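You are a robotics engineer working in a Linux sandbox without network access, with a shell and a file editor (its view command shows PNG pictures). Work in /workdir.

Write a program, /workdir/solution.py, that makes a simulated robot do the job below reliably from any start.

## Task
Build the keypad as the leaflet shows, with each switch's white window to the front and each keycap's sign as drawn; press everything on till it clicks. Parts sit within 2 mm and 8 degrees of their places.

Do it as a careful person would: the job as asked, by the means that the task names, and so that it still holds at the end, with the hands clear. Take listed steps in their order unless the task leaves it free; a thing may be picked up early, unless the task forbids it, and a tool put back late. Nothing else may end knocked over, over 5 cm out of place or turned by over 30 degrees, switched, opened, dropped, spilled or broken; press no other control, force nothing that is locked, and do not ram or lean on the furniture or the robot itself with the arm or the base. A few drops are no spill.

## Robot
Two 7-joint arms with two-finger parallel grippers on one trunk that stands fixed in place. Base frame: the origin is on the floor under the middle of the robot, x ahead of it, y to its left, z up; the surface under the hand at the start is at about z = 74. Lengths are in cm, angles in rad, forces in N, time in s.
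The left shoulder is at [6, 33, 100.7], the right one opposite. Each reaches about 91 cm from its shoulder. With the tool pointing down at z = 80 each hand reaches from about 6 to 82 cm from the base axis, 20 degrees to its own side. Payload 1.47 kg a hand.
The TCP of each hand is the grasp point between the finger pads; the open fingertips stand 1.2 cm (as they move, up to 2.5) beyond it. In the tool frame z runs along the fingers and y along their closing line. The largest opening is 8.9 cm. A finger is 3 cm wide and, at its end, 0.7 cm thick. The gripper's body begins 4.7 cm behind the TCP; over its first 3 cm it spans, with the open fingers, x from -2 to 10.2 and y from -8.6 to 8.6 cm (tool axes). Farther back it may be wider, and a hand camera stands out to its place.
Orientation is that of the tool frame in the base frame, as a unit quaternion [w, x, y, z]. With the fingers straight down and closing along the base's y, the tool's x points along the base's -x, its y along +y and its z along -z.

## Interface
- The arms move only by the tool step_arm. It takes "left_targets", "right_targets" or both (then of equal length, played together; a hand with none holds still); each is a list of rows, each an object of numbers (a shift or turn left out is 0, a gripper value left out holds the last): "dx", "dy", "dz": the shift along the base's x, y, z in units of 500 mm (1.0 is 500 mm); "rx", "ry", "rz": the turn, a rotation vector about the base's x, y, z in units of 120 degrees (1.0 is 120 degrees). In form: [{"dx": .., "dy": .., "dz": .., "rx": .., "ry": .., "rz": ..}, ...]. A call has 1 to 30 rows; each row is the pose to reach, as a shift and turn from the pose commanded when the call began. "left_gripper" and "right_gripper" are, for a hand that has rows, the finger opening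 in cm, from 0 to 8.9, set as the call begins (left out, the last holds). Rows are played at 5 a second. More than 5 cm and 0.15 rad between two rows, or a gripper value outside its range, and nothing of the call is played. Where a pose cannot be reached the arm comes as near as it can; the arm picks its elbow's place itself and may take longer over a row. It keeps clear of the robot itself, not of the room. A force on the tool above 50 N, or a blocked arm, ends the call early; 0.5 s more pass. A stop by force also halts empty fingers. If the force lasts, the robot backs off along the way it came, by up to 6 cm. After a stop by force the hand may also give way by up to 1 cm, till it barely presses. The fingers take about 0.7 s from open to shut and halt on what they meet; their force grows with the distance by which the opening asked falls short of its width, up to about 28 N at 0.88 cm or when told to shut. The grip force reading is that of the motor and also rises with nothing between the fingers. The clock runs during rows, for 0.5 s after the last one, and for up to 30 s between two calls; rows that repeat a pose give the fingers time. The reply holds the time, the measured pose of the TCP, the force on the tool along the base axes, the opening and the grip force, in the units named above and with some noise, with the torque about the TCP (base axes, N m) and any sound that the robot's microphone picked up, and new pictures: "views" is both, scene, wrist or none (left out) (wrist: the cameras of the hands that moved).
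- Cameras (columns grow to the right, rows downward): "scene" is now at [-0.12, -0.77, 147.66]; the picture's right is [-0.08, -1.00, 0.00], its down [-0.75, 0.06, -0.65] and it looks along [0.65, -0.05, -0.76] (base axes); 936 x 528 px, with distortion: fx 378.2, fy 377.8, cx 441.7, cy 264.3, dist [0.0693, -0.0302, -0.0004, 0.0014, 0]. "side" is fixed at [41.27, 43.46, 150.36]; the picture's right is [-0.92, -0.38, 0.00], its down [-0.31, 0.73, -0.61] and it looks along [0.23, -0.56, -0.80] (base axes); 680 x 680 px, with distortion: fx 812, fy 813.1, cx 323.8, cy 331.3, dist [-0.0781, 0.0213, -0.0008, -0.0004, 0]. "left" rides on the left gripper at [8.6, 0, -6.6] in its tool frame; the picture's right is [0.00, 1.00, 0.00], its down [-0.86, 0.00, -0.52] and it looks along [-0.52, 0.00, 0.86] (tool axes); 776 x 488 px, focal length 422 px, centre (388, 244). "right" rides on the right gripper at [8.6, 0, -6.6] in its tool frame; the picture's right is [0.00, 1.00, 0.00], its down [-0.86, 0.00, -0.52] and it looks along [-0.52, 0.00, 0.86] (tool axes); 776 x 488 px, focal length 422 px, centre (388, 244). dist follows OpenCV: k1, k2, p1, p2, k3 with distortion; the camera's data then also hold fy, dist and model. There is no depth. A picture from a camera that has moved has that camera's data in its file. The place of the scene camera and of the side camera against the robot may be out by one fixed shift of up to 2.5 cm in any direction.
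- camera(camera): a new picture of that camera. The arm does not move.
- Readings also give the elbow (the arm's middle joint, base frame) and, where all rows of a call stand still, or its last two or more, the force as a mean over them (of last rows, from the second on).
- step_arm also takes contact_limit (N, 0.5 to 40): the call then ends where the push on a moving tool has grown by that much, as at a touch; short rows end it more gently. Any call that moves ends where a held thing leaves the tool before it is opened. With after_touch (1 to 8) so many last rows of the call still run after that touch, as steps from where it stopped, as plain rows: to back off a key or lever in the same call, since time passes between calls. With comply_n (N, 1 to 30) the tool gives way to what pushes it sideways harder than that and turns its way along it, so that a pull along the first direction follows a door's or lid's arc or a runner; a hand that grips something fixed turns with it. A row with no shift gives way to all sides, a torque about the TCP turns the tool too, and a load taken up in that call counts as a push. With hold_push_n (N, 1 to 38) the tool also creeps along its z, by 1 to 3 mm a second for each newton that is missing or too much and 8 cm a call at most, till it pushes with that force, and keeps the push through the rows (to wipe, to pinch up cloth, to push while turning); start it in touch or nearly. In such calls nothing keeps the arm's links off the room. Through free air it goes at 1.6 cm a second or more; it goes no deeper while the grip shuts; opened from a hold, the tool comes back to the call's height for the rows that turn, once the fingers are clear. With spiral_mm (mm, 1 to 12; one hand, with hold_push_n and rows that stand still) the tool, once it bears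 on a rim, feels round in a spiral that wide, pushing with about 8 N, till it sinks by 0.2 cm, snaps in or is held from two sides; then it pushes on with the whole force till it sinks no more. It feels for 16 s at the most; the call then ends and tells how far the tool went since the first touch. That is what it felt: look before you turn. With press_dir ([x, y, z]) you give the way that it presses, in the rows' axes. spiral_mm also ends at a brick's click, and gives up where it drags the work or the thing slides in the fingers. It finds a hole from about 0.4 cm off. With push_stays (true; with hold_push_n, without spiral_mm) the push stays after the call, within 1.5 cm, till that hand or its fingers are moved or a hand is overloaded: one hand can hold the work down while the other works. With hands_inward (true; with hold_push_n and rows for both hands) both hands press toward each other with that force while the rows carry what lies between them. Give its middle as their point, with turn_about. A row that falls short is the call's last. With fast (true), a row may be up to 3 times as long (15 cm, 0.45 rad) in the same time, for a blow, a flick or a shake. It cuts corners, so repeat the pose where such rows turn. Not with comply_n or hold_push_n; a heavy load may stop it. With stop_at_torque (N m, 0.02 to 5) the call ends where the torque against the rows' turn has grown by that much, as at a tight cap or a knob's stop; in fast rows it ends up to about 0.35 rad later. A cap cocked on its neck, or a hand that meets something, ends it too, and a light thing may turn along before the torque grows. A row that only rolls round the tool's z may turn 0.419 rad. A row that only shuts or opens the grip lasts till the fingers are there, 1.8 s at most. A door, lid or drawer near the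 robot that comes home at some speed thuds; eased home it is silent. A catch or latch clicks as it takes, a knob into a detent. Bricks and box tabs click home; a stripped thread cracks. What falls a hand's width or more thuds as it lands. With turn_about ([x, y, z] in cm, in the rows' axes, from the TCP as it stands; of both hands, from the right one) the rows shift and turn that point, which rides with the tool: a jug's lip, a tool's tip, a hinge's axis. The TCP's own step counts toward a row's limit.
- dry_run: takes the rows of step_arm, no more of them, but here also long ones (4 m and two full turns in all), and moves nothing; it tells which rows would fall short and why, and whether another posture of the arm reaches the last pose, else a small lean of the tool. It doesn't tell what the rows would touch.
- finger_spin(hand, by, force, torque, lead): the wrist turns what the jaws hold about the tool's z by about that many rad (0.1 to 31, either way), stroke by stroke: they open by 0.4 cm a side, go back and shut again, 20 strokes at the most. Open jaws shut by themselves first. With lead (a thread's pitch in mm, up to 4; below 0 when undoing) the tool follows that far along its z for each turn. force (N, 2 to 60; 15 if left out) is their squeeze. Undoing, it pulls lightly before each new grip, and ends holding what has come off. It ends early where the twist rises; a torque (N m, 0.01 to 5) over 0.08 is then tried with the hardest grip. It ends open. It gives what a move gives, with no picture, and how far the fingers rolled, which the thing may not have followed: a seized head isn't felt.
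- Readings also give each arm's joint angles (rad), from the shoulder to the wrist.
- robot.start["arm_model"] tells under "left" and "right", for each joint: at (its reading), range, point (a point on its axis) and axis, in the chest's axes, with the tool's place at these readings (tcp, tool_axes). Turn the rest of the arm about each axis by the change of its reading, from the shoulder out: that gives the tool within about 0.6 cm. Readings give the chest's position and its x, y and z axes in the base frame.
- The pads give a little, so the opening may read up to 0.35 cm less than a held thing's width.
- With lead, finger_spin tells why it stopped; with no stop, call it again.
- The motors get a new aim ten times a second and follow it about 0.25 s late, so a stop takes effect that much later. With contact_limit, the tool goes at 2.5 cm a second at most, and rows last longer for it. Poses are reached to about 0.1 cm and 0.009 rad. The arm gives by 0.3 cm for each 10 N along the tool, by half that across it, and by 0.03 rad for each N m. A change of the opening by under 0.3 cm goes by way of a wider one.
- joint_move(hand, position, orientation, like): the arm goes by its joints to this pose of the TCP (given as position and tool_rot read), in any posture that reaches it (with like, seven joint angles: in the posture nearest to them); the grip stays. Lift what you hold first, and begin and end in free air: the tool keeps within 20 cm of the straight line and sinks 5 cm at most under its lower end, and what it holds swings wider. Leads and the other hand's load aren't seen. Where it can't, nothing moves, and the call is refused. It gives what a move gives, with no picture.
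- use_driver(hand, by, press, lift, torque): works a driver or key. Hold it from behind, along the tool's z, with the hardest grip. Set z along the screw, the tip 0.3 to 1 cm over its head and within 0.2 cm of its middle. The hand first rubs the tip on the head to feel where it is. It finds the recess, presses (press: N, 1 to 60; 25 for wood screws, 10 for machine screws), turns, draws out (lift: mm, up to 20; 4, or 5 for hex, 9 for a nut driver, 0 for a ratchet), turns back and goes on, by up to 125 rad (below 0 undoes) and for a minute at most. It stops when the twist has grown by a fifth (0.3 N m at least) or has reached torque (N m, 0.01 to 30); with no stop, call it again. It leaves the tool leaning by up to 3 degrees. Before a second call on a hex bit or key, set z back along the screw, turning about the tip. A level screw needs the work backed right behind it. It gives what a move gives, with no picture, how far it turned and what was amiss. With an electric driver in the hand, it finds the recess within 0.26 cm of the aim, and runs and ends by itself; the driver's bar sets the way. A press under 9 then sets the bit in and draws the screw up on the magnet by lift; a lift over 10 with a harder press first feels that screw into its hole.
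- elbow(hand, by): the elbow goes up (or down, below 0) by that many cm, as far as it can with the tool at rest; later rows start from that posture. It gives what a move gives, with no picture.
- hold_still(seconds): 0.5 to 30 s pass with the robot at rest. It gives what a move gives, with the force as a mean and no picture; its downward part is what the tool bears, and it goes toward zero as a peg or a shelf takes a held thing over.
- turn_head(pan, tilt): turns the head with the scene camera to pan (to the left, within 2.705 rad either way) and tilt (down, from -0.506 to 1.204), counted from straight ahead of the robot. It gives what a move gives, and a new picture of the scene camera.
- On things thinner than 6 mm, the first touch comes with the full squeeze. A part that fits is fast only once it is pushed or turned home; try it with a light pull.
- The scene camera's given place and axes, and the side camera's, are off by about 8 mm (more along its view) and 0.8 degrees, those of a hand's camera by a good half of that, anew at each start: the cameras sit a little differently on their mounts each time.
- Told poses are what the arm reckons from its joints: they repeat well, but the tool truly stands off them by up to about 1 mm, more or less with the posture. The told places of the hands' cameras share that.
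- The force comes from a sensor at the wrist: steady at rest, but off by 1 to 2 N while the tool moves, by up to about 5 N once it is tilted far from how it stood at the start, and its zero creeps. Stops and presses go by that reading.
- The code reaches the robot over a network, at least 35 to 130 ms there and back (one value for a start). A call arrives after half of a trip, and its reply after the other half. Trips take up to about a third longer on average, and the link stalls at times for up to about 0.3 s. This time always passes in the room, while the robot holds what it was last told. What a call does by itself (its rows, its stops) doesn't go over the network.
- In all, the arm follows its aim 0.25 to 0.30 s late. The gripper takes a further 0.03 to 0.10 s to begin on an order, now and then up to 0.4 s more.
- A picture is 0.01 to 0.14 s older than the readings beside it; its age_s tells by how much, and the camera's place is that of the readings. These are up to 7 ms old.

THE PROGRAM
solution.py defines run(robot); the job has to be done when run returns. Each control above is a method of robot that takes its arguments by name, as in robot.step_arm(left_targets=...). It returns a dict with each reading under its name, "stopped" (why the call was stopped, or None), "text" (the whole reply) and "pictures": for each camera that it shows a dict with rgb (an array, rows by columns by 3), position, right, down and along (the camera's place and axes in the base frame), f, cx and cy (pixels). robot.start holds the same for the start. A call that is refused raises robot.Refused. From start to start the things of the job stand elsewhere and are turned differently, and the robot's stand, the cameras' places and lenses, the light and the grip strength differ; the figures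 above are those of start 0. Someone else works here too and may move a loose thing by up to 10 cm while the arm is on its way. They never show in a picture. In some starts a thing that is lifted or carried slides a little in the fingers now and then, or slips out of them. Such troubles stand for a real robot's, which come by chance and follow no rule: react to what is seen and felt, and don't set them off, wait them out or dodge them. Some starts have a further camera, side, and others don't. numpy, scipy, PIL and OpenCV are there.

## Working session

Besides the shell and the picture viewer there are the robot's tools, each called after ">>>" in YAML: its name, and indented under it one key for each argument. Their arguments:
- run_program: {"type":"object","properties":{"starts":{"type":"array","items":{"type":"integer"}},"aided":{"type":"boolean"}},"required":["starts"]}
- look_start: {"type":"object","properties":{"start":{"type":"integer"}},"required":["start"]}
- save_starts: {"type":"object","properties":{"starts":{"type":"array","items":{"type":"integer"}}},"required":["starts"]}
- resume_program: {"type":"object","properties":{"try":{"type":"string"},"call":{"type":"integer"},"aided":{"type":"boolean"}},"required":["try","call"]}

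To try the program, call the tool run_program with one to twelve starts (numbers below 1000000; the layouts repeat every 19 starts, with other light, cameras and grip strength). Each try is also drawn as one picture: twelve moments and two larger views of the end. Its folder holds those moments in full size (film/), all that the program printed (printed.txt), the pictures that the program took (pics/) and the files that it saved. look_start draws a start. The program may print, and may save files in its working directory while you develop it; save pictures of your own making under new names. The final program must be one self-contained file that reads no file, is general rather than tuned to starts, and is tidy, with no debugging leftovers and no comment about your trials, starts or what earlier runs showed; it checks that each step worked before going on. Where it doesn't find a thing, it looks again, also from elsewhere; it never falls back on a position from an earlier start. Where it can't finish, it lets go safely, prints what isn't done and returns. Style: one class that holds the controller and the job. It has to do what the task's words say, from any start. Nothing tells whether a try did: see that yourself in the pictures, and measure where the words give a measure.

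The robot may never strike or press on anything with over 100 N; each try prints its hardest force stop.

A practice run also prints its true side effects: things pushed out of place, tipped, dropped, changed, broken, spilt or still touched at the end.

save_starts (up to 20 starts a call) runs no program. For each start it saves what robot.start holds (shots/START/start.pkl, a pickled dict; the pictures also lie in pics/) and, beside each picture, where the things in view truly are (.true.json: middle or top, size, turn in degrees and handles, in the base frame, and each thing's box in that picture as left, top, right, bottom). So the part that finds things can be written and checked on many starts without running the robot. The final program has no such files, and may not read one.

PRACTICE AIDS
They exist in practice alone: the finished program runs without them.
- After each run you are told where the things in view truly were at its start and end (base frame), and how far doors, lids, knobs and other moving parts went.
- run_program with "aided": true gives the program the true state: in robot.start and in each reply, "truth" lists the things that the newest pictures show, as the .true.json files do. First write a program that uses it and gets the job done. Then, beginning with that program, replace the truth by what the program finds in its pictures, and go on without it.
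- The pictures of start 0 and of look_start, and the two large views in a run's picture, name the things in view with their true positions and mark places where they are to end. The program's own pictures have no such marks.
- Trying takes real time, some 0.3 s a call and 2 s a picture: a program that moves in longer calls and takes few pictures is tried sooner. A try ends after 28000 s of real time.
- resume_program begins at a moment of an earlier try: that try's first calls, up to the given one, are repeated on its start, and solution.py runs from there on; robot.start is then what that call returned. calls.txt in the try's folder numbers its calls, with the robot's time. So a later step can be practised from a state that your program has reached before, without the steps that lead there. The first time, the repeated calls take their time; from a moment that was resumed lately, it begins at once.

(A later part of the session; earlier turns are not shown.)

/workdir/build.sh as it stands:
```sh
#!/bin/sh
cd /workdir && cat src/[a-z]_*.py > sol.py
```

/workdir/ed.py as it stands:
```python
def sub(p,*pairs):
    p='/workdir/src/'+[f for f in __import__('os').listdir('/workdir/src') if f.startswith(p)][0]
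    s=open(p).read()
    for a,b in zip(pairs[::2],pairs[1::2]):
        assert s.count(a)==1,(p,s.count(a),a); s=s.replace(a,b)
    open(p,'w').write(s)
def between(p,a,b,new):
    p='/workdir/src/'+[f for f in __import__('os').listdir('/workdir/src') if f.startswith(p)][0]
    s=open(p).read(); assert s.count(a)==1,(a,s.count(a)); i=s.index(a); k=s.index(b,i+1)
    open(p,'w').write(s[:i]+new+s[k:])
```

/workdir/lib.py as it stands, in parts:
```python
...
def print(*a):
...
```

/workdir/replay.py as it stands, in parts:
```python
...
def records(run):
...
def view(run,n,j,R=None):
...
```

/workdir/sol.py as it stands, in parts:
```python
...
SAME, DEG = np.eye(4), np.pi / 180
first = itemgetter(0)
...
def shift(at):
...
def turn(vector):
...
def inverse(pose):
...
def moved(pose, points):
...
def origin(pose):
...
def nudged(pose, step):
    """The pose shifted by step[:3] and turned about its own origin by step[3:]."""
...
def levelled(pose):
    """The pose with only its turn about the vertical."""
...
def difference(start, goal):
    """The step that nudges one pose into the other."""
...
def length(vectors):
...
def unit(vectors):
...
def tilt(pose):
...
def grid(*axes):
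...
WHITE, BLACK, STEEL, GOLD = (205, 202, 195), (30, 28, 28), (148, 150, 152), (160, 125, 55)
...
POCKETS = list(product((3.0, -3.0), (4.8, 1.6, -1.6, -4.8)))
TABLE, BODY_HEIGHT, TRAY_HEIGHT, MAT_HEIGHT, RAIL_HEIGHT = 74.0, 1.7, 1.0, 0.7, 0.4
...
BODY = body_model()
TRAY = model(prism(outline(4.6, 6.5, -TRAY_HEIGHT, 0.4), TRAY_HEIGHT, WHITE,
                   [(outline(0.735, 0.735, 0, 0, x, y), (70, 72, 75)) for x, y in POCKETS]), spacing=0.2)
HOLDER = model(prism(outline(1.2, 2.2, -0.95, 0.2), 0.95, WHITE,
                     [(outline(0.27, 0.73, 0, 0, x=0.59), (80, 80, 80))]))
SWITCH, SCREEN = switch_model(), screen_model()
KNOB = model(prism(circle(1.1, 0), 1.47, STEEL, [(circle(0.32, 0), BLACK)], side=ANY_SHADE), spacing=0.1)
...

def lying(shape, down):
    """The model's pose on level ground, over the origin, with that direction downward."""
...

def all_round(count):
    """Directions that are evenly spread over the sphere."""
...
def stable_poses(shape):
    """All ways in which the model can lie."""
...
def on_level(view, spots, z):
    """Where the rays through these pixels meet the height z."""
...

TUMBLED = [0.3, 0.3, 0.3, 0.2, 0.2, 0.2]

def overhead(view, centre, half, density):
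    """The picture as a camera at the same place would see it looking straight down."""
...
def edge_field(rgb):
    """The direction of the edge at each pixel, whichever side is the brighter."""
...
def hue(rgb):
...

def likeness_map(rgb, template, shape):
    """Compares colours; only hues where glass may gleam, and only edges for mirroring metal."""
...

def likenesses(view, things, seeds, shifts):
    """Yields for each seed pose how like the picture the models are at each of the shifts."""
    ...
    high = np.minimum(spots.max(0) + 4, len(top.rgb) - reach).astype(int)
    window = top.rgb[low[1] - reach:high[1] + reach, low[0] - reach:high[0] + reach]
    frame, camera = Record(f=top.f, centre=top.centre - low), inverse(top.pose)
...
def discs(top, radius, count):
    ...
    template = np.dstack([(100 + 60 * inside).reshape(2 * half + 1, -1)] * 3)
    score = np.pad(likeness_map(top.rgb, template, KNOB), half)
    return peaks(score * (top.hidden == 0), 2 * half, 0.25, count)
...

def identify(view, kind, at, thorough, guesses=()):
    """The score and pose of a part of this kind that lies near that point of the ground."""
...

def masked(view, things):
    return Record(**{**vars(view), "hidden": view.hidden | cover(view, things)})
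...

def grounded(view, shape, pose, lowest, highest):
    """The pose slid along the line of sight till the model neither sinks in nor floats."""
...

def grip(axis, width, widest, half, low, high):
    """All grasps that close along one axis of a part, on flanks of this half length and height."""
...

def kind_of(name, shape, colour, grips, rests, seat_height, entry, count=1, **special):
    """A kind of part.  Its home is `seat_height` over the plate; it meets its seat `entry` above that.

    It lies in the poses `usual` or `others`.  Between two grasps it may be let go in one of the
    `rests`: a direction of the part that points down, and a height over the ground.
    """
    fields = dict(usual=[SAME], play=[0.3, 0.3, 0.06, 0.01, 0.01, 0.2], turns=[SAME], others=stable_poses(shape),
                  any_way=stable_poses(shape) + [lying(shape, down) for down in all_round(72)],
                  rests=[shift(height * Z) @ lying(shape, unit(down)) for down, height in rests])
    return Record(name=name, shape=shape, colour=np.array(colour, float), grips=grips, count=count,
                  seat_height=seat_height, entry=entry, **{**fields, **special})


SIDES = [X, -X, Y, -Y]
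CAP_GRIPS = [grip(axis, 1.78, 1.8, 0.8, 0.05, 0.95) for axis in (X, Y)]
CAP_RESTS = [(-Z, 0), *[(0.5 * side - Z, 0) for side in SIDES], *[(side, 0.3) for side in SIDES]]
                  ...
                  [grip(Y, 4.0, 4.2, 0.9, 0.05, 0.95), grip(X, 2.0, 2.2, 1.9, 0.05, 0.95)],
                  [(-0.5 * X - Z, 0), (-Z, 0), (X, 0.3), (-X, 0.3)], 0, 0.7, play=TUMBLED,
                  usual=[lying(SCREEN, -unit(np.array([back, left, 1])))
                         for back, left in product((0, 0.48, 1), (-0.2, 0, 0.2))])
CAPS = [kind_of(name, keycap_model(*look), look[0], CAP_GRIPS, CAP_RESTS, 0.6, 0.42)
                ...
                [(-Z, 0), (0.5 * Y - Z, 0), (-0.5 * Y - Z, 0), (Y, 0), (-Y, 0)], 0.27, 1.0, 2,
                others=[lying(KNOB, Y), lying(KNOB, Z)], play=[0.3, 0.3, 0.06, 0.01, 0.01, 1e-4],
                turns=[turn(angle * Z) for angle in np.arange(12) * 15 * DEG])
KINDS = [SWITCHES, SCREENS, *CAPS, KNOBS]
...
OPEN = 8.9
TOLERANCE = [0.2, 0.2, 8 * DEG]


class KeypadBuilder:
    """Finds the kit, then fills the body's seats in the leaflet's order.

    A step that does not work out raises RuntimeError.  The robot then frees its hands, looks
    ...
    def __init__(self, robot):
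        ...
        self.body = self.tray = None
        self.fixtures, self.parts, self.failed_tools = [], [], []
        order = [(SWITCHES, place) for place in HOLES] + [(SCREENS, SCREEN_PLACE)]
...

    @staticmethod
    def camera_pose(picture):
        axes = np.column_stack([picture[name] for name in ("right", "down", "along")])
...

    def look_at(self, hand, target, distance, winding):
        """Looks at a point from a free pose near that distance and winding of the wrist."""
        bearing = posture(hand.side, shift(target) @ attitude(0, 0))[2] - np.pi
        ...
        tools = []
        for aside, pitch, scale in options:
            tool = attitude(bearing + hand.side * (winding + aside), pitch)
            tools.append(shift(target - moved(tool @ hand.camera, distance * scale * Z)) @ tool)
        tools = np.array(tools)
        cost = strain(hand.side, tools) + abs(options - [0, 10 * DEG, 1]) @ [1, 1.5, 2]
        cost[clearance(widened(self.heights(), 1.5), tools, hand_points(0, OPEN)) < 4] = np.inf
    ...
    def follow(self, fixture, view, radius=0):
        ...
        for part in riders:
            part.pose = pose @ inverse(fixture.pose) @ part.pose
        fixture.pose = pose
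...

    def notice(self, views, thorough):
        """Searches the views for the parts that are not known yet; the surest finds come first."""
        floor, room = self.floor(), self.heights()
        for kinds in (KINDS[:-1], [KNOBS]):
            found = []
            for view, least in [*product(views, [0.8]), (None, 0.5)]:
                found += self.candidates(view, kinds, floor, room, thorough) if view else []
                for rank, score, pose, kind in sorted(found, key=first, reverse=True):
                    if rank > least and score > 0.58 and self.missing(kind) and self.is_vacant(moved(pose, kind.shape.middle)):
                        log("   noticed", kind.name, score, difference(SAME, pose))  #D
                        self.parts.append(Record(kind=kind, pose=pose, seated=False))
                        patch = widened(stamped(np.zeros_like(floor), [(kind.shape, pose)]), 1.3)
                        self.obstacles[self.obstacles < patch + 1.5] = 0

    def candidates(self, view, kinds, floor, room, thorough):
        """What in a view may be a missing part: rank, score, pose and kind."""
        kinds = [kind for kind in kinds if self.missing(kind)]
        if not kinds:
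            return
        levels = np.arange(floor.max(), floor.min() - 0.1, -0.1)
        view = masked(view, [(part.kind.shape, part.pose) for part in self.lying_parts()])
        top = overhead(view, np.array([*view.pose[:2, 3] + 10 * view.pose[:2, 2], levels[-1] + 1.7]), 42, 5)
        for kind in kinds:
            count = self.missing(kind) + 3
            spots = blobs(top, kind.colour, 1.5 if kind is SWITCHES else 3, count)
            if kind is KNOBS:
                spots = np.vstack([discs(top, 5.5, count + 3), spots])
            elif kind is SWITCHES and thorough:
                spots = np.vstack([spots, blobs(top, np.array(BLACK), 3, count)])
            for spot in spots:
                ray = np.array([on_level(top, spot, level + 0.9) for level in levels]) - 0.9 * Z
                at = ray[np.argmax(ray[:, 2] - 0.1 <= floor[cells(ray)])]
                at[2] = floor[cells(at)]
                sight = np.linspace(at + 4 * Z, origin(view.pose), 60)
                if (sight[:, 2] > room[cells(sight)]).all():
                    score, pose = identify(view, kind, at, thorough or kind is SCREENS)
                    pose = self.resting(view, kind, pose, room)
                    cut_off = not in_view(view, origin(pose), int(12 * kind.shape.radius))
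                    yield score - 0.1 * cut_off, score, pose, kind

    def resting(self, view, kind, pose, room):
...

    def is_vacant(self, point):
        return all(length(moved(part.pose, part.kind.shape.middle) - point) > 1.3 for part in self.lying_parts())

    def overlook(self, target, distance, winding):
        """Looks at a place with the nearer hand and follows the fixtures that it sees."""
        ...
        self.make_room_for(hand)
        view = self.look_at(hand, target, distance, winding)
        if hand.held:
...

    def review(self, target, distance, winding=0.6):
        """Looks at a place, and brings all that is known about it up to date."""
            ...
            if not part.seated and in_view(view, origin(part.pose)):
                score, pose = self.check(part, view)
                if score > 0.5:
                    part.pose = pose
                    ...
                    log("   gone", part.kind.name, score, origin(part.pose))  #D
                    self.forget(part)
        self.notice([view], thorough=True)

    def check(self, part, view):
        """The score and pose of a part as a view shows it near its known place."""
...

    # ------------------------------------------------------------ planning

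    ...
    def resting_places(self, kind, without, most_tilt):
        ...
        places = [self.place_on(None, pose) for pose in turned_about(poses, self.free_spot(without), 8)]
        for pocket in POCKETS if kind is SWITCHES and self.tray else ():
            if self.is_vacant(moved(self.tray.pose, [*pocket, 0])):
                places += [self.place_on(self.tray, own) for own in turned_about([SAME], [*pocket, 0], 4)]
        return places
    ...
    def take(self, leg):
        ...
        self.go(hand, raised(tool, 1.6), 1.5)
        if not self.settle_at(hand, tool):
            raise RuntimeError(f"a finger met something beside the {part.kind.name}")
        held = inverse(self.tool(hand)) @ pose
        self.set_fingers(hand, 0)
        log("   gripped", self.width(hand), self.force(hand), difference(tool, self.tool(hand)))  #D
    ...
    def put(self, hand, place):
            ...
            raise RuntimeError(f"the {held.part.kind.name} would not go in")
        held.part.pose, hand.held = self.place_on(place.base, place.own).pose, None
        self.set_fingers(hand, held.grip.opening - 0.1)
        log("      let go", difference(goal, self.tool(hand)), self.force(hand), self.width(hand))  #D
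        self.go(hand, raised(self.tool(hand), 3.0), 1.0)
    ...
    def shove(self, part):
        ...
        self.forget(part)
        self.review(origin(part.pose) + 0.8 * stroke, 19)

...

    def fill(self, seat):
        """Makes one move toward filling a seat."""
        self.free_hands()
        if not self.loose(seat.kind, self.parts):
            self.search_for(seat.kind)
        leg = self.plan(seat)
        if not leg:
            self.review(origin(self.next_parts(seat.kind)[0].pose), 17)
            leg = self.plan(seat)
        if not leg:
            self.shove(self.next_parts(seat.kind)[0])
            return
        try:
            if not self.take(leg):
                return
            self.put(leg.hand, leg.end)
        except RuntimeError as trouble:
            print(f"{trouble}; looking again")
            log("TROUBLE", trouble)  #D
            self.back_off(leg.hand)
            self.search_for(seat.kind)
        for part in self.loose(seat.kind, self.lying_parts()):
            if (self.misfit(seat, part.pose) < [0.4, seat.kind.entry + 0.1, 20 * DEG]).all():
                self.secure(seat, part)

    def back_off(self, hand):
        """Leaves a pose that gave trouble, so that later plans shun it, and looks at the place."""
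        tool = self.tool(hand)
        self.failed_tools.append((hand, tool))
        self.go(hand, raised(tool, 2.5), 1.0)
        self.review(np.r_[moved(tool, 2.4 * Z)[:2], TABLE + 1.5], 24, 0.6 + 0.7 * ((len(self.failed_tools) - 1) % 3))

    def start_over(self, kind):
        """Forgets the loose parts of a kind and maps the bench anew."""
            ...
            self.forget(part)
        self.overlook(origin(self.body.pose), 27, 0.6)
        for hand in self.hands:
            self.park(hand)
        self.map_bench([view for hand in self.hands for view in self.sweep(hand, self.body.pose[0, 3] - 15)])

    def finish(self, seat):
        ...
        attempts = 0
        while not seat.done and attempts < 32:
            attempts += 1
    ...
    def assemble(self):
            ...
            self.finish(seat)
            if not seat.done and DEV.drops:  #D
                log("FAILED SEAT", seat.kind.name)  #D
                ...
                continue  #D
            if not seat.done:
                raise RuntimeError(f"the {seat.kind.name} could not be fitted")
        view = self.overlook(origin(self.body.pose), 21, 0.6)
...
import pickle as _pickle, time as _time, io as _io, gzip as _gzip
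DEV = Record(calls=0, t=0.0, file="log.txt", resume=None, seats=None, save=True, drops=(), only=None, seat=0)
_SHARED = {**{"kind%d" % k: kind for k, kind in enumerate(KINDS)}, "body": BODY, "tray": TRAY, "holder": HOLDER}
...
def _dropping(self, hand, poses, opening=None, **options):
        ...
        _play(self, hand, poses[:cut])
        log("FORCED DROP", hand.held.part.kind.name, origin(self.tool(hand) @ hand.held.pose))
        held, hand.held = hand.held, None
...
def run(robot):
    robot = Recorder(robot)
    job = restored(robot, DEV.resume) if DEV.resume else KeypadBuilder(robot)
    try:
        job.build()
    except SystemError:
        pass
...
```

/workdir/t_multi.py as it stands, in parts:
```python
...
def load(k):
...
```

```bash
cd /workdir && python - <<'EOF'
from ed import *
between('d','def likeness_map(rgb','def likenesses(','''def features(rgb, shape):
    """Colours with their hue stressed; only hue where glass may gleam, only edges for mirroring metal."""
    if shape is KNOB:
        return edge_field(rgb)
    shade = 0 if shape is SCREEN else np.log(rgb + 20.0)
    return (shade + (0 if shape.radius > 2.6 else STRESS) * hue(rgb)).astype("f4")


def likeness_map(seen, template, shape):
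    drawn = features(template, shape)
    if shape is KNOB:
        return cv2.matchTemplate(seen, drawn, cv2.TM_CCORR) / (1e-6 + 0.8 * length(drawn).sum())
    return cv2.matchTemplate(seen, drawn, cv2.TM_CCOEFF_NORMED)


''')
sub('d','    window = top.rgb[low[1] - reach:high[1] + reach, low[0] - reach:high[0] + reach]','    window = features(top.rgb[low[1] - reach:high[1] + reach, low[0] - reach:high[0] + reach], shape)',
'likeness_map(top.rgb, template, KNOB)','likeness_map(edge_field(top.rgb), template, KNOB)',
'TUMBLED = [','STRESS = 3.5\nTUMBLED = [')
EOF
./build.sh; python -c "
import sol
print([s.radius for s in (sol.BODY,sol.TRAY,sol.HOLDER,sol.SCREEN,sol.SWITCH,sol.KNOB,sol.CAPS[0].shape)])"; cat t_surv.py | head -40; cat t_drop4.py | head -40; ls runs | cut -c1-3 | uniq -c | tail -8
```

```text
[np.float64(9.172274799633948), np.float64(7.978721702127478), np.float64(2.5506126714967916), np.float64(2.3921747427811373), np.float64(1.4354615982324295), np.float64(1.7205304414627485), np.float64(1.3712425934166426)]
import sys,cProfile,pstats; from replay import *; from sol import *; from t_map import *
ims=[]
_t=KeypadBuilder.travel
def tr(*a):
    with suppress(RuntimeError): _t(*a)
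KeypadBuilder.travel=tr
for r in sys.argv[1:]:
    j=job(r,out='/tmp/l.txt'); open('/tmp/l.txt','w').close()
    pr=cProfile.Profile(); pr.runcall(j.survey); print(r,[(k.name,j.missing(k)) for k in KINDS if j.missing(k)],[l for l in open('/tmp/l.txt') if 'screen' in l or 'knob' in l]); ims.append(mapim(j)[::3,::3].repeat(2,0).repeat(2,1))
sheet(ims,2 if len(ims)<5 else 3,'v/a.png')
pstats.Stats(pr).sort_stats('cumtime').print_stats(22)
from t_drop2 import *
import time
ims=[];lab=[]
K={k.name:k for k in KINDS}
for c in CASES:
    if (sys.argv[1] in c.name) and c.truth and (sys.argv[1]!='cap' or c.truth.get('tilt')):
        j,R=ctx(c.run); v=view(c.run,c.n,j,R); kind=K[c.name]; cen=np.array(c.truth['centre'])
        at=cen+[.2,-.2,0]; at[2]=j.floor()[cells(at)]
        t=time.time(); sc,P=identify(v,kind,at,True); t=time.time()-t
        e=moved(P,kind.shape.middle)-cen
        print(c.run[14:],c.n,c.name,'%.2f'%sc,'tilt',c.truth.get('tilt'),round(tilt(P)/DEG),e.round(2),'%.1fs'%t)
        ims.append(cv2.resize(overlay(v,[(kind.shape,SAME)],P,k=3),(180,180))); lab.append('%d t%s %d'%(100*sc,c.truth.get('tilt'),tilt(P)/DEG))
sheet(ims,8,sys.argv[2],lab)
      1 006
      6 007
      8 008
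      4 009
      4 010
      8 011
      4 012
      4 013
```

```bash
cd /workdir && python - <<'EOF'
from ed import *
sub('d','(0 if shape.radius > 2.6 else STRESS) * hue(rgb)','STRESS * hue(rgb)')
EOF
./build.sh; cat > t_reg.py <<'EOF'
"""t_reg.py MODE RUN...: survey + pre-grasp scores on recorded runs"""
import sys,re,time,replay,sol,numpy as np
from sol import *
mode=sys.argv[1]
if mode=='rgb':
    f0=sol.features; sol.features=lambda rgb,shape: f0(rgb,shape) if shape is KNOB or shape is SCREEN else rgb.astype('f4')
else: sol.STRESS=float(mode)
allS={}
for run in sys.argv[2:]:
    j=replay.job(run,0,'/tmp/l%s.txt'%mode); R=replay.records(run); n0=sol.DEV.calls; open(sol.DEV.file,'w').close()
    ref=list(j.parts); views=[replay.view(run,n,j,R) for n in range(1,n0+1) if R[n][0]=='camera']
    b=j.find_fixture(BODY,views[:2]+views[4:6],[60,0,76.4])
    j.parts=[]; t=time.time(); j.map_bench(views); t=time.time()-t
    bad=[p.kind.name for p in j.parts if not any(q.kind is p.kind and length(difference(p.pose,q.pose)[:3])<.5 and (p.kind is KNOBS or length(difference(p.pose,q.pose)[3:])<.25) for q in ref)]
    sc={}
    for l in open(sol.DEV.file):
        m=re.search(r'(noticed (\w+)( keycap)?|fixture) ([\d.]+)',l)
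        if m: sc.setdefault('cap' if m[3] else m[2] or 'fix',[]).append(float(m[4]))
    print(run[5:],'body %.2f'%b[0],'missing',[k.name for k in KINDS if j.missing(k)],'differ',bad,{k:(min(v),round(np.mean(v),2)) for k,v in sc.items()},'%.0fs'%t,flush=True)
EOF
(OMP_NUM_THREADS=1 python t_reg.py rgb runs/011* runs/013* > v/a.txt 2>&1 &  OMP_NUM_THREADS=1 python t_reg.py 3.5 runs/011* runs/013* > v/b.txt 2>&1; wait); cat v/a.txt v/b.txt
```

```text
011_start11 body 0.83 missing [] differ [] {'fix': (0.81, np.float64(0.86)), 'cap': (0.78, np.float64(0.91)), 'screen': (0.81, np.float64(0.81)), 'switch': (0.76, np.float64(0.79)), 'knob': (0.79, np.float64(0.8))} 18s
011_start12 body 0.81 missing [] differ [] {'fix': (0.82, np.float64(0.86)), 'cap': (0.79, np.float64(0.9)), 'switch': (0.8, np.float64(0.82)), 'screen': (0.76, np.float64(0.76)), 'knob': (0.8, np.float64(0.84))} 28s
011_start14 body 0.87 missing [] differ [] {'fix': (0.84, np.float64(0.88)), 'cap': (0.85, np.float64(0.92)), 'switch': (0.8, np.float64(0.86)), 'screen': (0.89, np.float64(0.89)), 'knob': (0.81, np.float64(0.82))} 11s
011_start16 body 0.78 missing [] differ [] {'fix': (0.82, np.float64(0.85)), 'cap': (0.8, np.float64(0.89)), 'screen': (0.83, np.float64(0.83)), 'switch': (0.77, np.float64(0.8)), 'knob': (0.84, np.float64(0.86))} 13s
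011_start2 body 0.86 missing [] differ [] {'fix': (0.82, np.float64(0.86)), 'cap': (0.82, np.float64(0.91)), 'switch': (0.83, np.float64(0.86)), 'screen': (0.86, np.float64(0.86)), 'knob': (0.82, np.float64(0.82))} 9s
011_start3 body 0.89 missing [] differ [] {'fix': (0.8, np.float64(0.86)), 'switch': (0.81, np.float64(0.85)), 'cap': (0.86, np.float64(0.92)), 'screen': (0.9, np.float64(0.9)), 'knob': (0.78, np.float64(0.79))} 24s
011_start5 body 0.83 missing [] differ [] {'fix': (0.8, np.float64(0.86)), 'switch': (0.8, np.float64(0.84)), 'screen': (0.87, np.float64(0.87)), 'cap': (0.84, np.float64(0.94)), 'knob': (0.82, np.float64(0.84))} 15s
011_start7 body 0.85 missing [] differ [] {'fix': (0.81, np.float64(0.88)), 'cap': (0.83, np.float64(0.92)), 'switch': (0.84, np.float64(0.86)), 'screen': (0.88, np.float64(0.88)), 'knob': (0.8, np.float64(0.8))} 14s
013_start1 body 0.81 missing [] differ [] {'fix': (0.82, np.float64(0.84)), 'cap': (0.79, np.float64(0.9)), 'switch': (0.78, np.float64(0.81)), 'screen': (0.81, np.float64(0.81)), 'knob': (0.71, np.float64(0.77))} 13s
013_start4 body 0.86 missing [] differ [] {'fix': (0.81, np.float64(0.86)), 'cap': (0.85, np.float64(0.92)), 'screen': (0.92, np.float64(0.92)), 'switch': (0.81, np.float64(0.86)), 'knob': (0.72, np.float64(0.8))} 10s
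013_start6 body 0.83 missing [] differ [] {'fix': (0.83, np.float64(0.86)), 'cap': (0.8, np.float64(0.91)), 'screen': (0.91, np.float64(0.91)), 'switch': (0.8, np.float64(0.82)), 'knob': (0.81, np.float64(0.86))} 16s
013_start8 body 0.82 missing [] differ [] {'fix': (0.81, np.float64(0.86)), 'cap': (0.84, np.float64(0.91)), 'switch': (0.76, np.float64(0.8)), 'screen': (0.82, np.float64(0.82)), 'knob': (0.71, np.float64(0.78))} 12s
011_start11 body 0.83 missing [] differ [] {'fix': (0.76, np.float64(0.84)), 'cap': (0.82, np.float64(0.92)), 'screen': (0.81, np.float64(0.81)), 'switch': (0.76, np.float64(0.79)), 'knob': (0.79, np.float64(0.8))} 20s
011_start12 body 0.83 missing [] differ [] {'fix': (0.76, np.float64(0.82)), 'cap': (0.8, np.float64(0.91)), 'switch': (0.78, np.float64(0.81)), 'screen': (0.76, np.float64(0.76)), 'knob': (0.8, np.float64(0.84))} 28s
011_start14 body 0.86 missing [] differ [] {'fix': (0.78, np.float64(0.84)), 'cap': (0.88, np.float64(0.93)), 'switch': (0.8, np.float64(0.86)), 'screen': (0.89, np.float64(0.89)), 'knob': (0.81, np.float64(0.82))} 14s
011_start16 body 0.81 missing [] differ [] {'fix': (0.78, np.float64(0.82)), 'cap': (0.81, np.float64(0.9)), 'screen': (0.83, np.float64(0.83)), 'switch': (0.78, np.float64(0.8)), 'knob': (0.84, np.float64(0.86))} 16s
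011_start2 body 0.85 missing [] differ [] {'fix': (0.78, np.float64(0.84)), 'cap': (0.87, np.float64(0.92)), 'switch': (0.82, np.float64(0.86)), 'screen': (0.86, np.float64(0.86)), 'knob': (0.82, np.float64(0.82))} 14s
011_start3 body 0.88 missing [] differ [] {'fix': (0.75, np.float64(0.84)), 'switch': (0.81, np.float64(0.85)), 'cap': (0.86, np.float64(0.92)), 'screen': (0.9, np.float64(0.9)), 'knob': (0.78, np.float64(0.79))} 26s
011_start5 body 0.83 missing [] differ [] {'fix': (0.76, np.float64(0.84)), 'switch': (0.81, np.float64(0.84)), 'screen': (0.87, np.float64(0.87)), 'cap': (0.86, np.float64(0.94)), 'knob': (0.82, np.float64(0.84))} 18s
011_start7 body 0.84 missing [] differ [] {'fix': (0.77, np.float64(0.86)), 'cap': (0.88, np.float64(0.93)), 'switch': (0.84, np.float64(0.86)), 'screen': (0.88, np.float64(0.88)), 'knob': (0.8, np.float64(0.8))} 14s
013_start1 body 0.84 missing [] differ [] {'fix': (0.77, np.float64(0.82)), 'cap': (0.84, np.float64(0.91)), 'switch': (0.78, np.float64(0.8)), 'screen': (0.81, np.float64(0.81)), 'knob': (0.71, np.float64(0.77))} 14s
013_start4 body 0.85 missing [] differ [] {'fix': (0.76, np.float64(0.84)), 'cap': (0.89, np.float64(0.93)), 'screen': (0.92, np.float64(0.92)), 'switch': (0.8, np.float64(0.85)), 'knob': (0.72, np.float64(0.8))} 15s
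013_start6 body 0.83 missing [] differ [] {'fix': (0.77, np.float64(0.84)), 'cap': (0.85, np.float64(0.92)), 'screen': (0.91, np.float64(0.91)), 'switch': (0.8, np.float64(0.82)), 'knob': (0.81, np.float64(0.86))} 12s
013_start8 body 0.81 missing [] differ [] {'fix': (0.77, np.float64(0.84)), 'cap': (0.83, np.float64(0.92)), 'screen': (0.82, np.float64(0.82)), 'switch': (0.76, np.float64(0.81)), 'knob': (0.71, np.float64(0.78))} 13s
```

```bash
cd /workdir && python - <<'EOF'
from ed import *
sub('d','STRESS = 3.5\nTUMBLED = [0.3, 0.3, 0.3, 0.2, 0.2, 0.2]','SLIDING, TUMBLING = [0.3, 0.3, 0.06, 0.01, 0.01, 0.2], [0.3, 0.3, 0.3, 0.2, 0.2, 0.2]',
 '(shade + STRESS * hue(rgb))','(shade + 3.5 * hue(rgb))')
between('d','def identify(view, kind','def masked(view','''def identify(views, kind, seeds, sigmas, shifts=None, tries=4):
    """The score and pose of a part of this kind that lies about as one of the seeds does."""
    if shifts is None:
        shifts = area(0.5 + 0.4 * kind.shape.radius)
    score, pose = recognise(views, [(kind.shape, SAME)], seeds, shifts, sigmas, tries)
    return score * np.median([colour_match(view, kind, pose) for view in views]), pose


''')
between('e','def grounded(view','def grip(axis','')
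between('e','def kind_of(name','SIDES = [','''def kind_of(name, shape, colour, grips, rests, seat_height, entry, count=1, leanings=(), turns=(SAME,)):
    """A kind of part.  Its home is `seat_height` over the plate; it meets its seat `entry` above that.

    Between two grasps it may be let go in one of the `rests`: a direction of the part that points
    down, and a height over the ground.  It is often found with one of the `leanings` down, and it
    looks the same after any of the `turns`.
    """
    likely = stable_poses(shape) + [lying(shape, unit(down)) for down in leanings]
    any_way = [shift(-moved(pose, shape.middle)) @ pose
               for pose in likely + [lying(shape, down) for down in all_round(72)]]
    return Record(name=name, shape=shape, colour=np.array(colour, float), grips=grips, count=count,
                  seat_height=seat_height, entry=entry, turns=turns, likely=likely, any_way=any_way,
                  rests=[shift(height * Z) @ lying(shape, unit(down)) for down, height in rests])


''')
sub('e',""", 0, 0.7, play=TUMBLED,
                  usual=[lying(SCREEN, -unit(np.array([back, left, 1])))
                         for back, left in product((0, 0.48, 1), (-0.2, 0, 0.2))])""",""", 0, 0.7,
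                  leanings=-grid([0, 1], [-0.2, 0.2], 1))""",
"""                others=[lying(KNOB, Y), lying(KNOB, Z)], play=[0.3, 0.3, 0.06, 0.01, 0.01, 1e-4],
""","")
sub('f','TOLERANCE = [0.2, 0.2, 8 * DEG]\n','''TOLERANCE = [0.2, 0.2, 8 * DEG]
TIME_LIMIT = 6000

# How well a part's pose is known: roughly, from one clear view of it upright, from three sides.
GUESSED, SEEN, EXAMINED = range(3)
''','self.fixtures, self.parts, self.failed_tools = [], [], []','self.fixtures, self.parts, self.failed_tools, self.blanks = [], [], [], []',
'def look_at(self, hand, target, distance, winding):\n        """Looks at a point from a free pose near that distance and winding of the wrist."""',
'def look_at(self, hand, target, distance, winding, pitch=10 * DEG):\n        """Looks at a point from a free pose near that distance, winding of the wrist and pitch."""',
'''for aside, pitch, scale in options:
            tool = attitude(bearing + hand.side * (winding + aside), pitch)''','''for aside, lean, scale in options:
            tool = attitude(bearing + hand.side * (winding + aside), lean)''','abs(options - [0, 10 * DEG, 1])','abs(options - [0, pitch, 1])',
'def overlook(self, target, distance, winding):','def overlook(self, target, *stance):','view = self.look_at(hand, target, distance, winding)','view = self.look_at(hand, target, *stance)')
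between('f','    def notice(self, views','    @staticmethod\n    def loose','''    def notice(self, views, thorough):
        """Searches the views for the parts that are not known yet; the surest finds come first."""
        for kinds in (KINDS[:-1], [KNOBS]):
            found = []
            for view, least in [*product(views, [0.8]), (None, 0.33 if thorough else 0.6)]:
                for kind in filter(self.missing, kinds if view else ()):
                    found += self.candidates(view, kind, thorough or kind is SCREENS)
                for score, part in sorted(found, key=first, reverse=True):
                    if score > least and self.missing(part.kind) and self.is_vacant(middle_of(part)):
                        log("   noticed", part.kind.name, score, part.trust, difference(SAME, part.pose))  #D
                        self.parts.append(part)
                        patch = widened(stamped(0 * self.ground, [(part.kind.shape, part.pose)]), 1.3)
                        self.obstacles[self.obstacles < patch + 1.5] = 0

    def candidates(self, view, kind, thorough):
        """What in a view may be a missing part, with its score; what was a blank before counts less."""
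        floor, support, room = self.floor(), stamped(self.ground, self.things(self.lying_parts())), self.heights()
        levels = np.arange(support.max(), support.min() - 0.1, -0.1)
        view = masked(view, [(part.kind.shape, part.pose) for part in self.lying_parts()
                             if part.kind is kind or not part.seated])
        top = overhead(view, np.array([*view.pose[:2, 3] + 10 * view.pose[:2, 2], levels[-1] + 1.7]), 42, 5)
        count = self.missing(kind) + 3
        spots = blobs(top, kind.colour, 1.5 if kind is SWITCHES else 3, count)
        if kind is KNOBS:
            spots = np.vstack([discs(top, 5.5, count + 3), spots])
        elif kind is SWITCHES and thorough:
            spots = np.vstack([spots, blobs(top, np.array(BLACK), 3, count)])
        for spot in spots:
            ray = np.array([on_level(top, spot, level + 0.9) for level in levels]) - 0.9 * Z
            at = ray[np.argmax(ray[:, 2] - 0.1 <= support[cells(ray)])]
            at[2] = support[cells(at)]
            sight = np.linspace(at + 4 * Z, origin(view.pose), 60)
            if (sight[:, 2] > room[cells(sight)]).all():
                doubt = 0.1 * (not in_view(view, at + Z, int(12 * kind.shape.radius)))
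                doubt += 0.2 * sum(other is kind and length(blank - at) < 2 for other, blank in self.blanks)
                score, pose = identify([view], kind, turned_about([SAME], at, 1 if kind is KNOBS else 24), SLIDING)
                plain = score - doubt > 0.68 and at[2] == floor[cells(at)] and kind is not SCREENS
                if thorough and score < 0.78:
                    other = identify([view], kind, turned_about(kind.likely, at, 18), TUMBLING)
                    if other[0] > score + 0.03:
                        score, pose, plain = *other, False
                yield score - doubt, Record(kind=kind, pose=pose, seated=False, trust=SEEN if plain else GUESSED)

''')
between('f','    def is_vacant(self','    def overlook(','''    def is_vacant(self, points):
        return np.all([length(middle_of(part) - points) > 0.9 for part in self.lying_parts()], axis=0)

''')
between('f','    def review(self','    # ------------------------------------------------------------ planning','''    def review(self, target, distance, winding):
        """Looks at a place, and brings all that is known about it up to date."""
        view = self.overlook(target, distance, winding)
        for part in self.lying_parts():
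            if not part.seated and part.trust != GUESSED and in_view(view, origin(part.pose)):
                if not self.confirm(part, view, 0.5):
                    log("   gone", part.kind.name, origin(part.pose))  #D
                    self.forget(part)
        self.notice([view], thorough=True)

    @staticmethod
    def confirm(part, view, least):
        """Whether the view shows a part near its known place with that score; corrects its pose."""
        seeds = [part.pose]
        if part.trust == SEEN and part.kind is not KNOBS:
            seeds += turned_about([SAME], origin(part.pose))
        score, pose = identify([view], part.kind, seeds, SLIDING)
        if least > 0.5: log("   seen", score, difference(part.pose, pose))  #D
        if score > least:
            part.pose = pose @ (levelled(pose @ shift(0 * X)) if False else SAME)
        return score > least

    def examine(self, part):
        """Looks at a part from three sides to learn how it lies; forgets it if it is not there."""
        at, views = middle_of(part), []
        for winding in np.array([0.5, 2.3, 4.1]) + 0.6 * (len(self.blanks) % 3):
            with suppress(RuntimeError):
                views.append(self.overlook(at, 17, winding, 0))
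        self.forget(part)
        room, spots = self.heights(), at + area(1.8, lifts=np.arange(-2, 2.6, 0.15))
        highest = widened(room, 1.2) + 0.4 + 0.6 * part.kind.shape.radius
        spots = spots[(spots[:, 2] > room[cells(spots)]) & (spots[:, 2] < highest[cells(spots)]) & self.is_vacant(spots)]
        if views and len(spots):
            score, part.pose = identify(views, part.kind, turned_about(part.kind.any_way, at, 16), TUMBLING, spots - at, 12)
            log("   examined", part.kind.name, score, len(views), middle_of(part), "was", at, "tilt", tilt(part.pose) / DEG)  #D
            if score > 0.48 and self.is_vacant(middle_of(part)):
                part.trust = EXAMINED
                self.parts.append(part)
                return
        self.blanks.append((part.kind, at))

    def examine_guesses(self, kind):
        for part in self.loose(kind, self.lying_parts()):
            if part.trust == GUESSED:
                self.examine(part)

    def search_for(self, kind):
        """Looks over the bench from several sides until all parts of a kind are known."""
        places = [(0, 0), (-3, -14), (-3, 14), (-14, 0), (10, 0), (8, -22), (8, 22), (-14, -22), (-14, 22)]
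        self.examine_guesses(kind)
        for winding, place in product((0.6, 2.0), places):
            if self.missing(kind):
                with suppress(RuntimeError):
                    self.review(origin(self.body.pose) + [*place, -BODY_HEIGHT], 27, winding)
                self.examine_guesses(kind)

''')
sub('f','            part.pose = pose @ (levelled(pose @ shift(0 * X)) if False else SAME)','            part.pose = pose')
sub('f','''        for pocket in POCKETS if kind is SWITCHES and self.tray else ():
            if self.is_vacant(moved(self.tray.pose, [*pocket, 0])):
''','''        heights = widened(self.heights(without), 0.9)
        for pocket in POCKETS if kind is SWITCHES and self.tray else ():
            if heights[cells(moved(self.tray.pose, [*pocket, 0]))] < self.tray.pose[2, 3] + 0.1:
''')
between('f','        score, pose = self.check(part, view)\n        change','        if not self.settle_at(hand, tool)','''        if not self.confirm(part, view, 0.6) and part.trust != EXAMINED:
            part.trust = GUESSED
            return False
        change = difference(planned, part.pose)
        if length(change[:3]) > 0.35 or length(change[3:]) > 7 * DEG:
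            return False
        tool = part.pose @ leg.grasp
        self.go(hand, raised(tool, 1.6), 1.5)
''')
sub('f','held = inverse(self.tool(hand)) @ pose\n','held = inverse(self.tool(hand)) @ part.pose\n',
'''        held.part.pose, hand.held = self.place_on(place.base, place.own).pose, None
''','''        held.part.pose, hand.held = self.place_on(place.base, place.own).pose, None
        held.part.trust = SEEN if place.base else GUESSED
''','self.review(origin(part.pose) + 0.8 * stroke, 19)','self.review(origin(part.pose) + 0.6 * stroke, 22, 0.6)',
'''                self.forget(part)
                self.review(origin(part.pose), 20, 2.0)
                return
''','''                part.trust = GUESSED
                return
''')
between('f','    def fill(self, seat)','    def back_off(','''    def fill(self, seat):
        """Makes one move toward filling a seat."""
        self.free_hands()
        self.examine_guesses(seat.kind)
        if not self.loose(seat.kind, self.parts):
            self.search_for(seat.kind)
        if not self.standing_in(seat):
            self.bring(seat)
        for part in self.standing_in(seat):
            self.secure(seat, part)

    def standing_in(self, seat):
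        return [part for part in self.loose(seat.kind, self.lying_parts()) if part.trust != GUESSED
                and (self.misfit(seat, part.pose) < [0.4, seat.kind.entry + 0.1, 20 * DEG]).all()]

    def bring(self, seat):
        """Carries a part to a seat or to a stop on the way; one that cannot be gripped is pushed."""
        leg = self.plan(seat)
        if not leg:
            part = self.next_parts(seat.kind)[0]
            (self.shove if part.trust == EXAMINED else self.examine)(part)
            return
        try:
            if self.take(leg):
                self.put(leg.hand, leg.end)
        except RuntimeError as trouble:
            print(f"{trouble}; looking again")
            log("TROUBLE", trouble)  #D
            leg.part.trust = GUESSED
            self.back_off(leg.hand)
            self.search_for(seat.kind)

''')
sub('f','while not seat.done and attempts < 32:','while not seat.done and attempts < 32 and self.state["t"] < TIME_LIMIT:',
'''        self.overlook(origin(self.body.pose), 27, 0.6)
        for hand in self.hands:
            self.park(hand)
''','''        self.blanks = []
        self.overlook(origin(self.body.pose), 27, 0.6)
        for hand in self.hands:
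            self.park(hand)
''')
between('f','            if not seat.done and DEV.drops:  #D','            if not seat.done:\n','')
sub('b','def lying(shape, down):','''def middle_of(part):
    return moved(part.pose, part.kind.shape.middle)


def lying(shape, down):''')
EOF
./build.sh; python -c "
import sol
for k in sol.KINDS[:3]+sol.KINDS[-1:]: print(k.name,[round(sol.tilt(p)/sol.DEG) for p in k.likely])"; grep -n "TUMBLED\|\.play\b\|\.usual\|\.others\|self.check\|resting(" sol.py
```

```text
switch [103, 103, 101, 97, 74, 74, 74, 74, 36, 138, 138, 140, 27, 27, 0, 142, 180]
screen [180, 27, 90, 90, 90, 90, 11, 11, 46, 46]
blue keycap [180, 0, 92, 92, 92, 92]
knob [0, 180, 90, 90, 90, 90, 90, 90, 90, 90, 90, 90, 90, 90, 90, 90, 90, 90, 90, 90, 90, 90]
1023:        return self.play(hand, route(hand.side, [self.tool(hand), goal], stride), **options)
1026:        self.play(hand, [self.tool(hand)], opening)
1032:            arrived = self.play(hand, self.way(hand, goal, opening) + [goal], opening)
1212:                self.play(hand, [tool], OPEN)
1428:            self.play(hand, [nudged(self.tool(hand), 0.7 * off)], contact_limit=4)
1513:                self.play(hand, [shift((above - 0.25) * Z) @ goal])
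1517:                self.play(hand, [shift(step) @ tool])
1519:        self.play(hand, [shift(-bent) @ self.tool(hand)])
1774:_play, _rng = KeypadBuilder.play, np.random.default_rng()
1790:KeypadBuilder.play = _dropping
```

```bash
cd /workdir && python - <<'EOF'
from ed import *
between('e','def kind_of(name','SIDES = [','''def kind_of(name, shape, colour, grips, rests, seat_height, entry, count=1, **special):
    """A kind of part.  Its home is `seat_height` over the plate; it meets its seat `entry` above that.

    Between two grasps it may be let go in one of the `rests`: a direction of the part that points
    down, and a height over the ground.  It is the same after any of its `turns`.
    """
    fields = {"likely": stable_poses(shape), "turns": [SAME], "sliding": SLIDING, **special}
    any_way = fields["likely"] + [lying(shape, down) for down in all_round(72)]
    return Record(name=name, shape=shape, colour=np.array(colour, float), grips=grips, count=count,
                  rests=[shift(height * Z) @ lying(shape, unit(down)) for down, height in rests],
                  any_way=[shift(-moved(pose, shape.middle)) @ pose for pose in any_way],
                  seat_height=seat_height, entry=entry, **fields)


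''')
sub('e',""", 0, 0.7,
                  leanings=-grid([0, 1], [-0.2, 0.2], 1))""",""", 0, 0.7)""",
"""                turns=[turn(angle""","""                likely=[lying(KNOB, Y), lying(KNOB, Z)], sliding=[*SLIDING[:5], 1e-4],
                turns=[turn(angle""")
sub('f','1 if kind is KNOBS else 24), SLIDING)','1 if kind is KNOBS else 24), kind.sliding)','identify([view], part.kind, seeds, SLIDING)','identify([view], part.kind, seeds, part.kind.sliding)')
sub('z','''        log("FORCED DROP",''','''        if hand.held.part.kind is KNOBS and DEV.flip:
            tool = shift(2.5 * Z) @ self.tool(hand)
            inward = unit((SHOULDER * [1, hand.side, 1] - origin(tool)) * [1, 1, 0])
            poses, cut = [nudged(tool, np.r_[0, 0, 0, np.cross(inward, Z) * -DEV.flip * DEG])], 0
            self.go(hand, tool, 1.0)
            self.go(hand, poses[0], 1.0)
        log("FORCED DROP",''','only=None, seat=0)','only=None, seat=0, flip=0)',
'''    job = restored(robot, DEV.resume) if DEV.resume else KeypadBuilder(robot)
''','''    job = restored(robot, DEV.resume) if DEV.resume else KeypadBuilder(robot)
    for k, seat in enumerate(job.seats):
        seat.done = seat.done or DEV.only is not None and k not in DEV.only
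''')
EOF
./build.sh
cat > t_cand.py <<'EOF'
"""suspects found in single views of the cases"""
import sys,pickle,time,numpy as np,sol
from sol import *
from t_multi import load
for k in eval(sys.argv[1]):
    c=load(k); j=KeypadBuilder.__new__(KeypadBuilder)
    j.hands=[]; j.ground=c.ground; j.obstacles=0*c.ground; j.blanks=[]; j.fixtures=[Record(shape=(BODY,TRAY,HOLDER)[a],pose=p) for a,p in c.fix]
    j.parts=c.parts; body=j.fixtures[0]
    for p in j.parts: p.seated=bool((abs(origin(inverse(body.pose)@p.pose)[:2])<[6,6.8]).all())
    j.missing=lambda kind:1
    for v in [v for v in c.views if v.d>19][:4]:
        t=time.time(); f=sorted(j.candidates(v,c.kind,True),key=first,reverse=True)
        f=[(s,p) for s,p in f if j.is_vacant(middle_of(p))]
        tr=[(round(s,2),p.trust,round(length(middle_of(p)-c.at),1)) for s,p in f if length(middle_of(p)-c.at)<2]
        fa=[(round(s,2),p.trust,middle_of(p)[:2].round().tolist()) for s,p in f if length(middle_of(p)-c.at)>=2 and s>.3]
        print(k,c.kind.name[:6],v.n,int(v.d),str(tr[:1]).replace('np.float64',''),'  other',str(fa[:4]).replace('np.float64',''),'%.0fs'%(time.time()-t),flush=True)
EOF
(OMP_NUM_THREADS=1 python t_cand.py '[0,1,2,3,4,5,6,7,8,9,11,12]' > v/a.txt 2>&1 &  OMP_NUM_THREADS=1 python t_cand.py '[13,14,15,16,17,18,23,26,27]' > v/b.txt 2>&1; wait); cat v/a.txt v/b.txt | sed 's/[()]//g'
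```

```text
0 switch 257 20 [0.6, 0, 0.2]   other [0.32, 0, [61.0, 24.0]] 3s
0 switch 141 23 [0.61, 0, 0.9]   other [0.53, 0, [70.0, 9.0]] 3s
0 switch 169 24 [0.69, 0, 0.1]   other [] 3s
0 switch 291 24 [0.53, 0, 0.6]   other [0.52, 0, [67.0, 21.0]] 3s
1 switch 181 26 []   other [0.58, 0, [92.0, 7.0], 0.58, 0, [71.0, 8.0], 0.57, 0, [96.0, 7.0], 0.41, 0, [98.0, -5.0]] 4s
1 switch 187 26 []   other [0.5, 0, [89.0, 3.0], 0.36, 0, [92.0, 22.0], 0.35, 0, [86.0, 35.0], 0.32, 0, [90.0, 40.0]] 4s
1 switch 57 28 [0.73, 0, 0.1]   other [0.89, 1, [61.0, 14.0], 0.89, 1, [61.0, 14.0], 0.84, 1, [61.0, 17.0], 0.82, 1, [61.0, 20.0]] 1s
1 switch 141 30 []   other [0.61, 0, [58.0, 3.0], 0.59, 0, [58.0, 3.0], 0.53, 0, [70.0, 9.0]] 3s
2 purple 594 23 [-0.1, 0, 1.3]   other [] 1s
2 purple 637 23 []   other [] 1s
2 purple 680 23 []   other [] 1s
2 purple 873 23 [-0.1, 0, 1.3]   other [] 1s
3 orange 2152 20 [0.81, 0, 0.7]   other [] 1s
3 orange 2154 22 [0.91, 0, 0.6]   other [] 1s
3 orange 2250 23 [0.9, 0, 0.7]   other [0.4, 0, [95.0, 23.0], 0.39, 0, [96.0, -2.0]] 1s
3 orange 2178 23 [0.88, 0, 0.6]   other [] 1s
4 purple 525 20 [0.84, 0, 0.3]   other [0.5, 0, [93.0, -11.0]] 1s
4 purple 513 22 [0.87, 0, 0.0]   other [] 1s
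4 purple 539 24 [0.84, 0, 0.1]   other [] 1s
4 purple 515 24 [0.9, 0, 0.0]   other [] 1s
5 switch 64 19 [0.54, 0, 1.0]   other [0.8, 1, [62.0, 12.0], 0.69, 1, [56.0, 9.0], 0.69, 1, [56.0, 9.0], 0.61, 0, [62.0, 11.0]] 4s
5 switch 123 22 [0.52, 0, 0.6]   other [0.8, 1, [56.0, 9.0], 0.8, 1, [56.0, 9.0]] 2s
5 switch 58 23 [0.65, 0, 0.1]   other [0.88, 1, [62.0, 9.0], 0.88, 1, [62.0, 12.0], 0.85, 1, [56.0, 15.0], 0.82, 1, [56.0, 19.0]] 2s
5 switch 147 26 [0.6, 0, 0.4]   other [] 2s
6 screen 387 22 [0.9, 0, 0.3]   other [] 1s
7 purple 380 23 [0.69, 0, 0.4]   other [] 1s
7 purple 393 23 [0.86, 0, 0.5]   other [] 1s
7 purple 351 29 [0.76, 0, 0.5]   other [] 1s
7 purple 364 38 [0.85, 0, 0.5]   other [] 1s
8 purple 302 19 [0.69, 0, 0.3]   other [] 1s
8 purple 293 22 [0.66, 0, 0.3]   other [] 1s
9 purple 417 24 [0.94, 0, 0.2]   other [] 1s
9 purple 419 28 [0.93, 0, 0.2]   other [] 1s
9 purple 432 35 [0.84, 0, 0.2]   other [] 1s
9 purple 434 35 [0.84, 0, 0.2]   other [] 1s
11 switch 57 22 [0.81, 0, 0.1]   other [0.91, 1, [62.0, 12.0], 0.91, 1, [56.0, 19.0], 0.91, 1, [62.0, 9.0], 0.9, 1, [56.0, 15.0]] 2s
11 switch 146 23 [0.73, 0, 0.1]   other [0.33, 0, [61.0, 8.0]] 2s
11 switch 144 24 [0.78, 0, 0.3]   other [0.87, 1, [56.0, 15.0], 0.87, 1, [56.0, 15.0], 0.31, 0, [62.0, 19.0]] 2s
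11 switch 142 25 [0.79, 0, 0.2]   other [0.87, 1, [56.0, 15.0], 0.87, 1, [56.0, 15.0]] 2s
12 screen 243 21 [0.86, 0, 1.1]   other [] 0s
13 switch 156 25 [0.77, 0, 0.2]   other [0.72, 1, [56.0, 20.0], 0.69, 1, [56.0, 23.0], 0.69, 1, [56.0, 23.0], 0.66, 0, [64.0, 10.0]] 3s
13 switch 178 31 [0.76, 0, 0.3]   other [0.7, 1, [56.0, 20.0], 0.69, 1, [56.0, 20.0], 0.67, 0, [56.0, 24.0], 0.65, 0, [56.0, 24.0]] 4s
13 switch 172 34 [0.84, 0, 0.2]   other [0.73, 1, [56.0, 20.0], 0.64, 0, [56.0, 20.0], 0.44, 0, [83.0, 7.0], 0.42, 0, [87.0, 8.0]] 4s
14 switch 241 23 []   other [0.86, 0, [51.0, 11.0], 0.86, 0, [51.0, 11.0], 0.72, 1, [56.0, 23.0], 0.72, 1, [56.0, 23.0]] 3s
14 switch 178 25 []   other [0.75, 0, [38.0, 5.0], 0.68, 1, [56.0, 20.0], 0.65, 0, [56.0, 23.0], 0.64, 0, [56.0, 23.0]] 3s
15 purple 530 19 [0.82, 0, 0.1]   other [] 1s
15 purple 528 21 [0.67, 0, 0.3]   other [0.5, 0, [93.0, -4.0], 0.33, 0, [89.0, 10.0]] 1s
15 purple 516 22 [0.72, 0, 0.1]   other [] 1s
15 purple 518 24 [0.73, 0, 0.1]   other [] 1s
16 purple 601 19 [0.58, 0, 0.1]   other [] 1s
16 purple 626 19 [0.73, 0, 0.1]   other [] 1s
16 purple 604 26 [0.81, 0, 0.1]   other [] 1s
16 purple 608 37 [0.67, 0, 0.2]   other [] 1s
17 screen 413 25 [0.74, 0, 0.2]   other [] 1s
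18 screen 423 19 [0.88, 0, 0.1]   other [] 1s
18 screen 430 24 [0.95, 0, 0.2]   other [] 1s
23 switch 121 20 [0.56, 0, 0.3]   other [0.83, 1, [62.0, 20.0], 0.83, 1, [62.0, 20.0], 0.71, 1, [56.0, 20.0], 0.56, 0, [57.0, 20.0]] 3s
23 switch 58 24 []   other [0.86, 1, [56.0, 17.0], 0.85, 1, [56.0, 20.0], 0.82, 1, [56.0, 20.0], 0.81, 1, [62.0, 17.0]] 2s
23 switch 70 24 []   other [0.82, 1, [62.0, 17.0], 0.81, 1, [62.0, 17.0], 0.8, 1, [62.0, 20.0], 0.46, 0, [87.0, 1.0]] 3s
23 switch 66 26 []   other [0.82, 1, [56.0, 17.0], 0.79, 1, [56.0, 23.0], 0.79, 1, [62.0, 17.0], 0.75, 1, [62.0, 23.0]] 3s
26 knob 331 22 [0.75, 1, 0.1]   other [0.42, 0, [60.0, 7.0], 0.4, 0, [62.0, 20.0], 0.38, 0, [66.0, 9.0], 0.38, 0, [62.0, 17.0]] 1s
26 knob 323 23 [0.75, 1, 0.0]   other [0.51, 0, [64.0, 10.0], 0.42, 0, [60.0, 3.0], 0.39, 0, [62.0, 20.0], 0.38, 0, [70.0, 8.0]] 1s
26 knob 94 24 [0.67, 0, 0.1]   other [0.38, 0, [60.0, 1.0], 0.31, 0, [56.0, 3.0]] 1s
26 knob 430 24 [0.78, 1, 0.1]   other [0.57, 0, [69.0, 21.0], 0.57, 0, [62.0, 13.0], 0.47, 0, [63.0, 21.0], 0.46, 0, [63.0, 15.0]] 1s
27 knob 711 19 [0.74, 1, 0.0]   other [0.61, 0, [55.0, -21.0], 0.56, 0, [53.0, -15.0], 0.48, 0, [58.0, -19.0], 0.33, 0, [61.0, -25.0]] 1s
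27 knob 489 21 [0.54, 0, 0.1]   other [0.62, 0, [53.0, -13.0], 0.61, 0, [54.0, -20.0], 0.56, 0, [53.0, -9.0], 0.39, 0, [57.0, -9.0]] 1s
27 knob 745 22 [0.7, 1, 0.1]   other [0.59, 0, [58.0, -9.0], 0.57, 0, [63.0, -9.0], 0.57, 0, [58.0, -9.0], 0.53, 0, [58.0, -13.0]] 1s
27 knob 805 24 [0.71, 1, 0.1]   other [0.48, 0, [58.0, -9.0], 0.47, 0, [58.0, -9.0]] 1s
```

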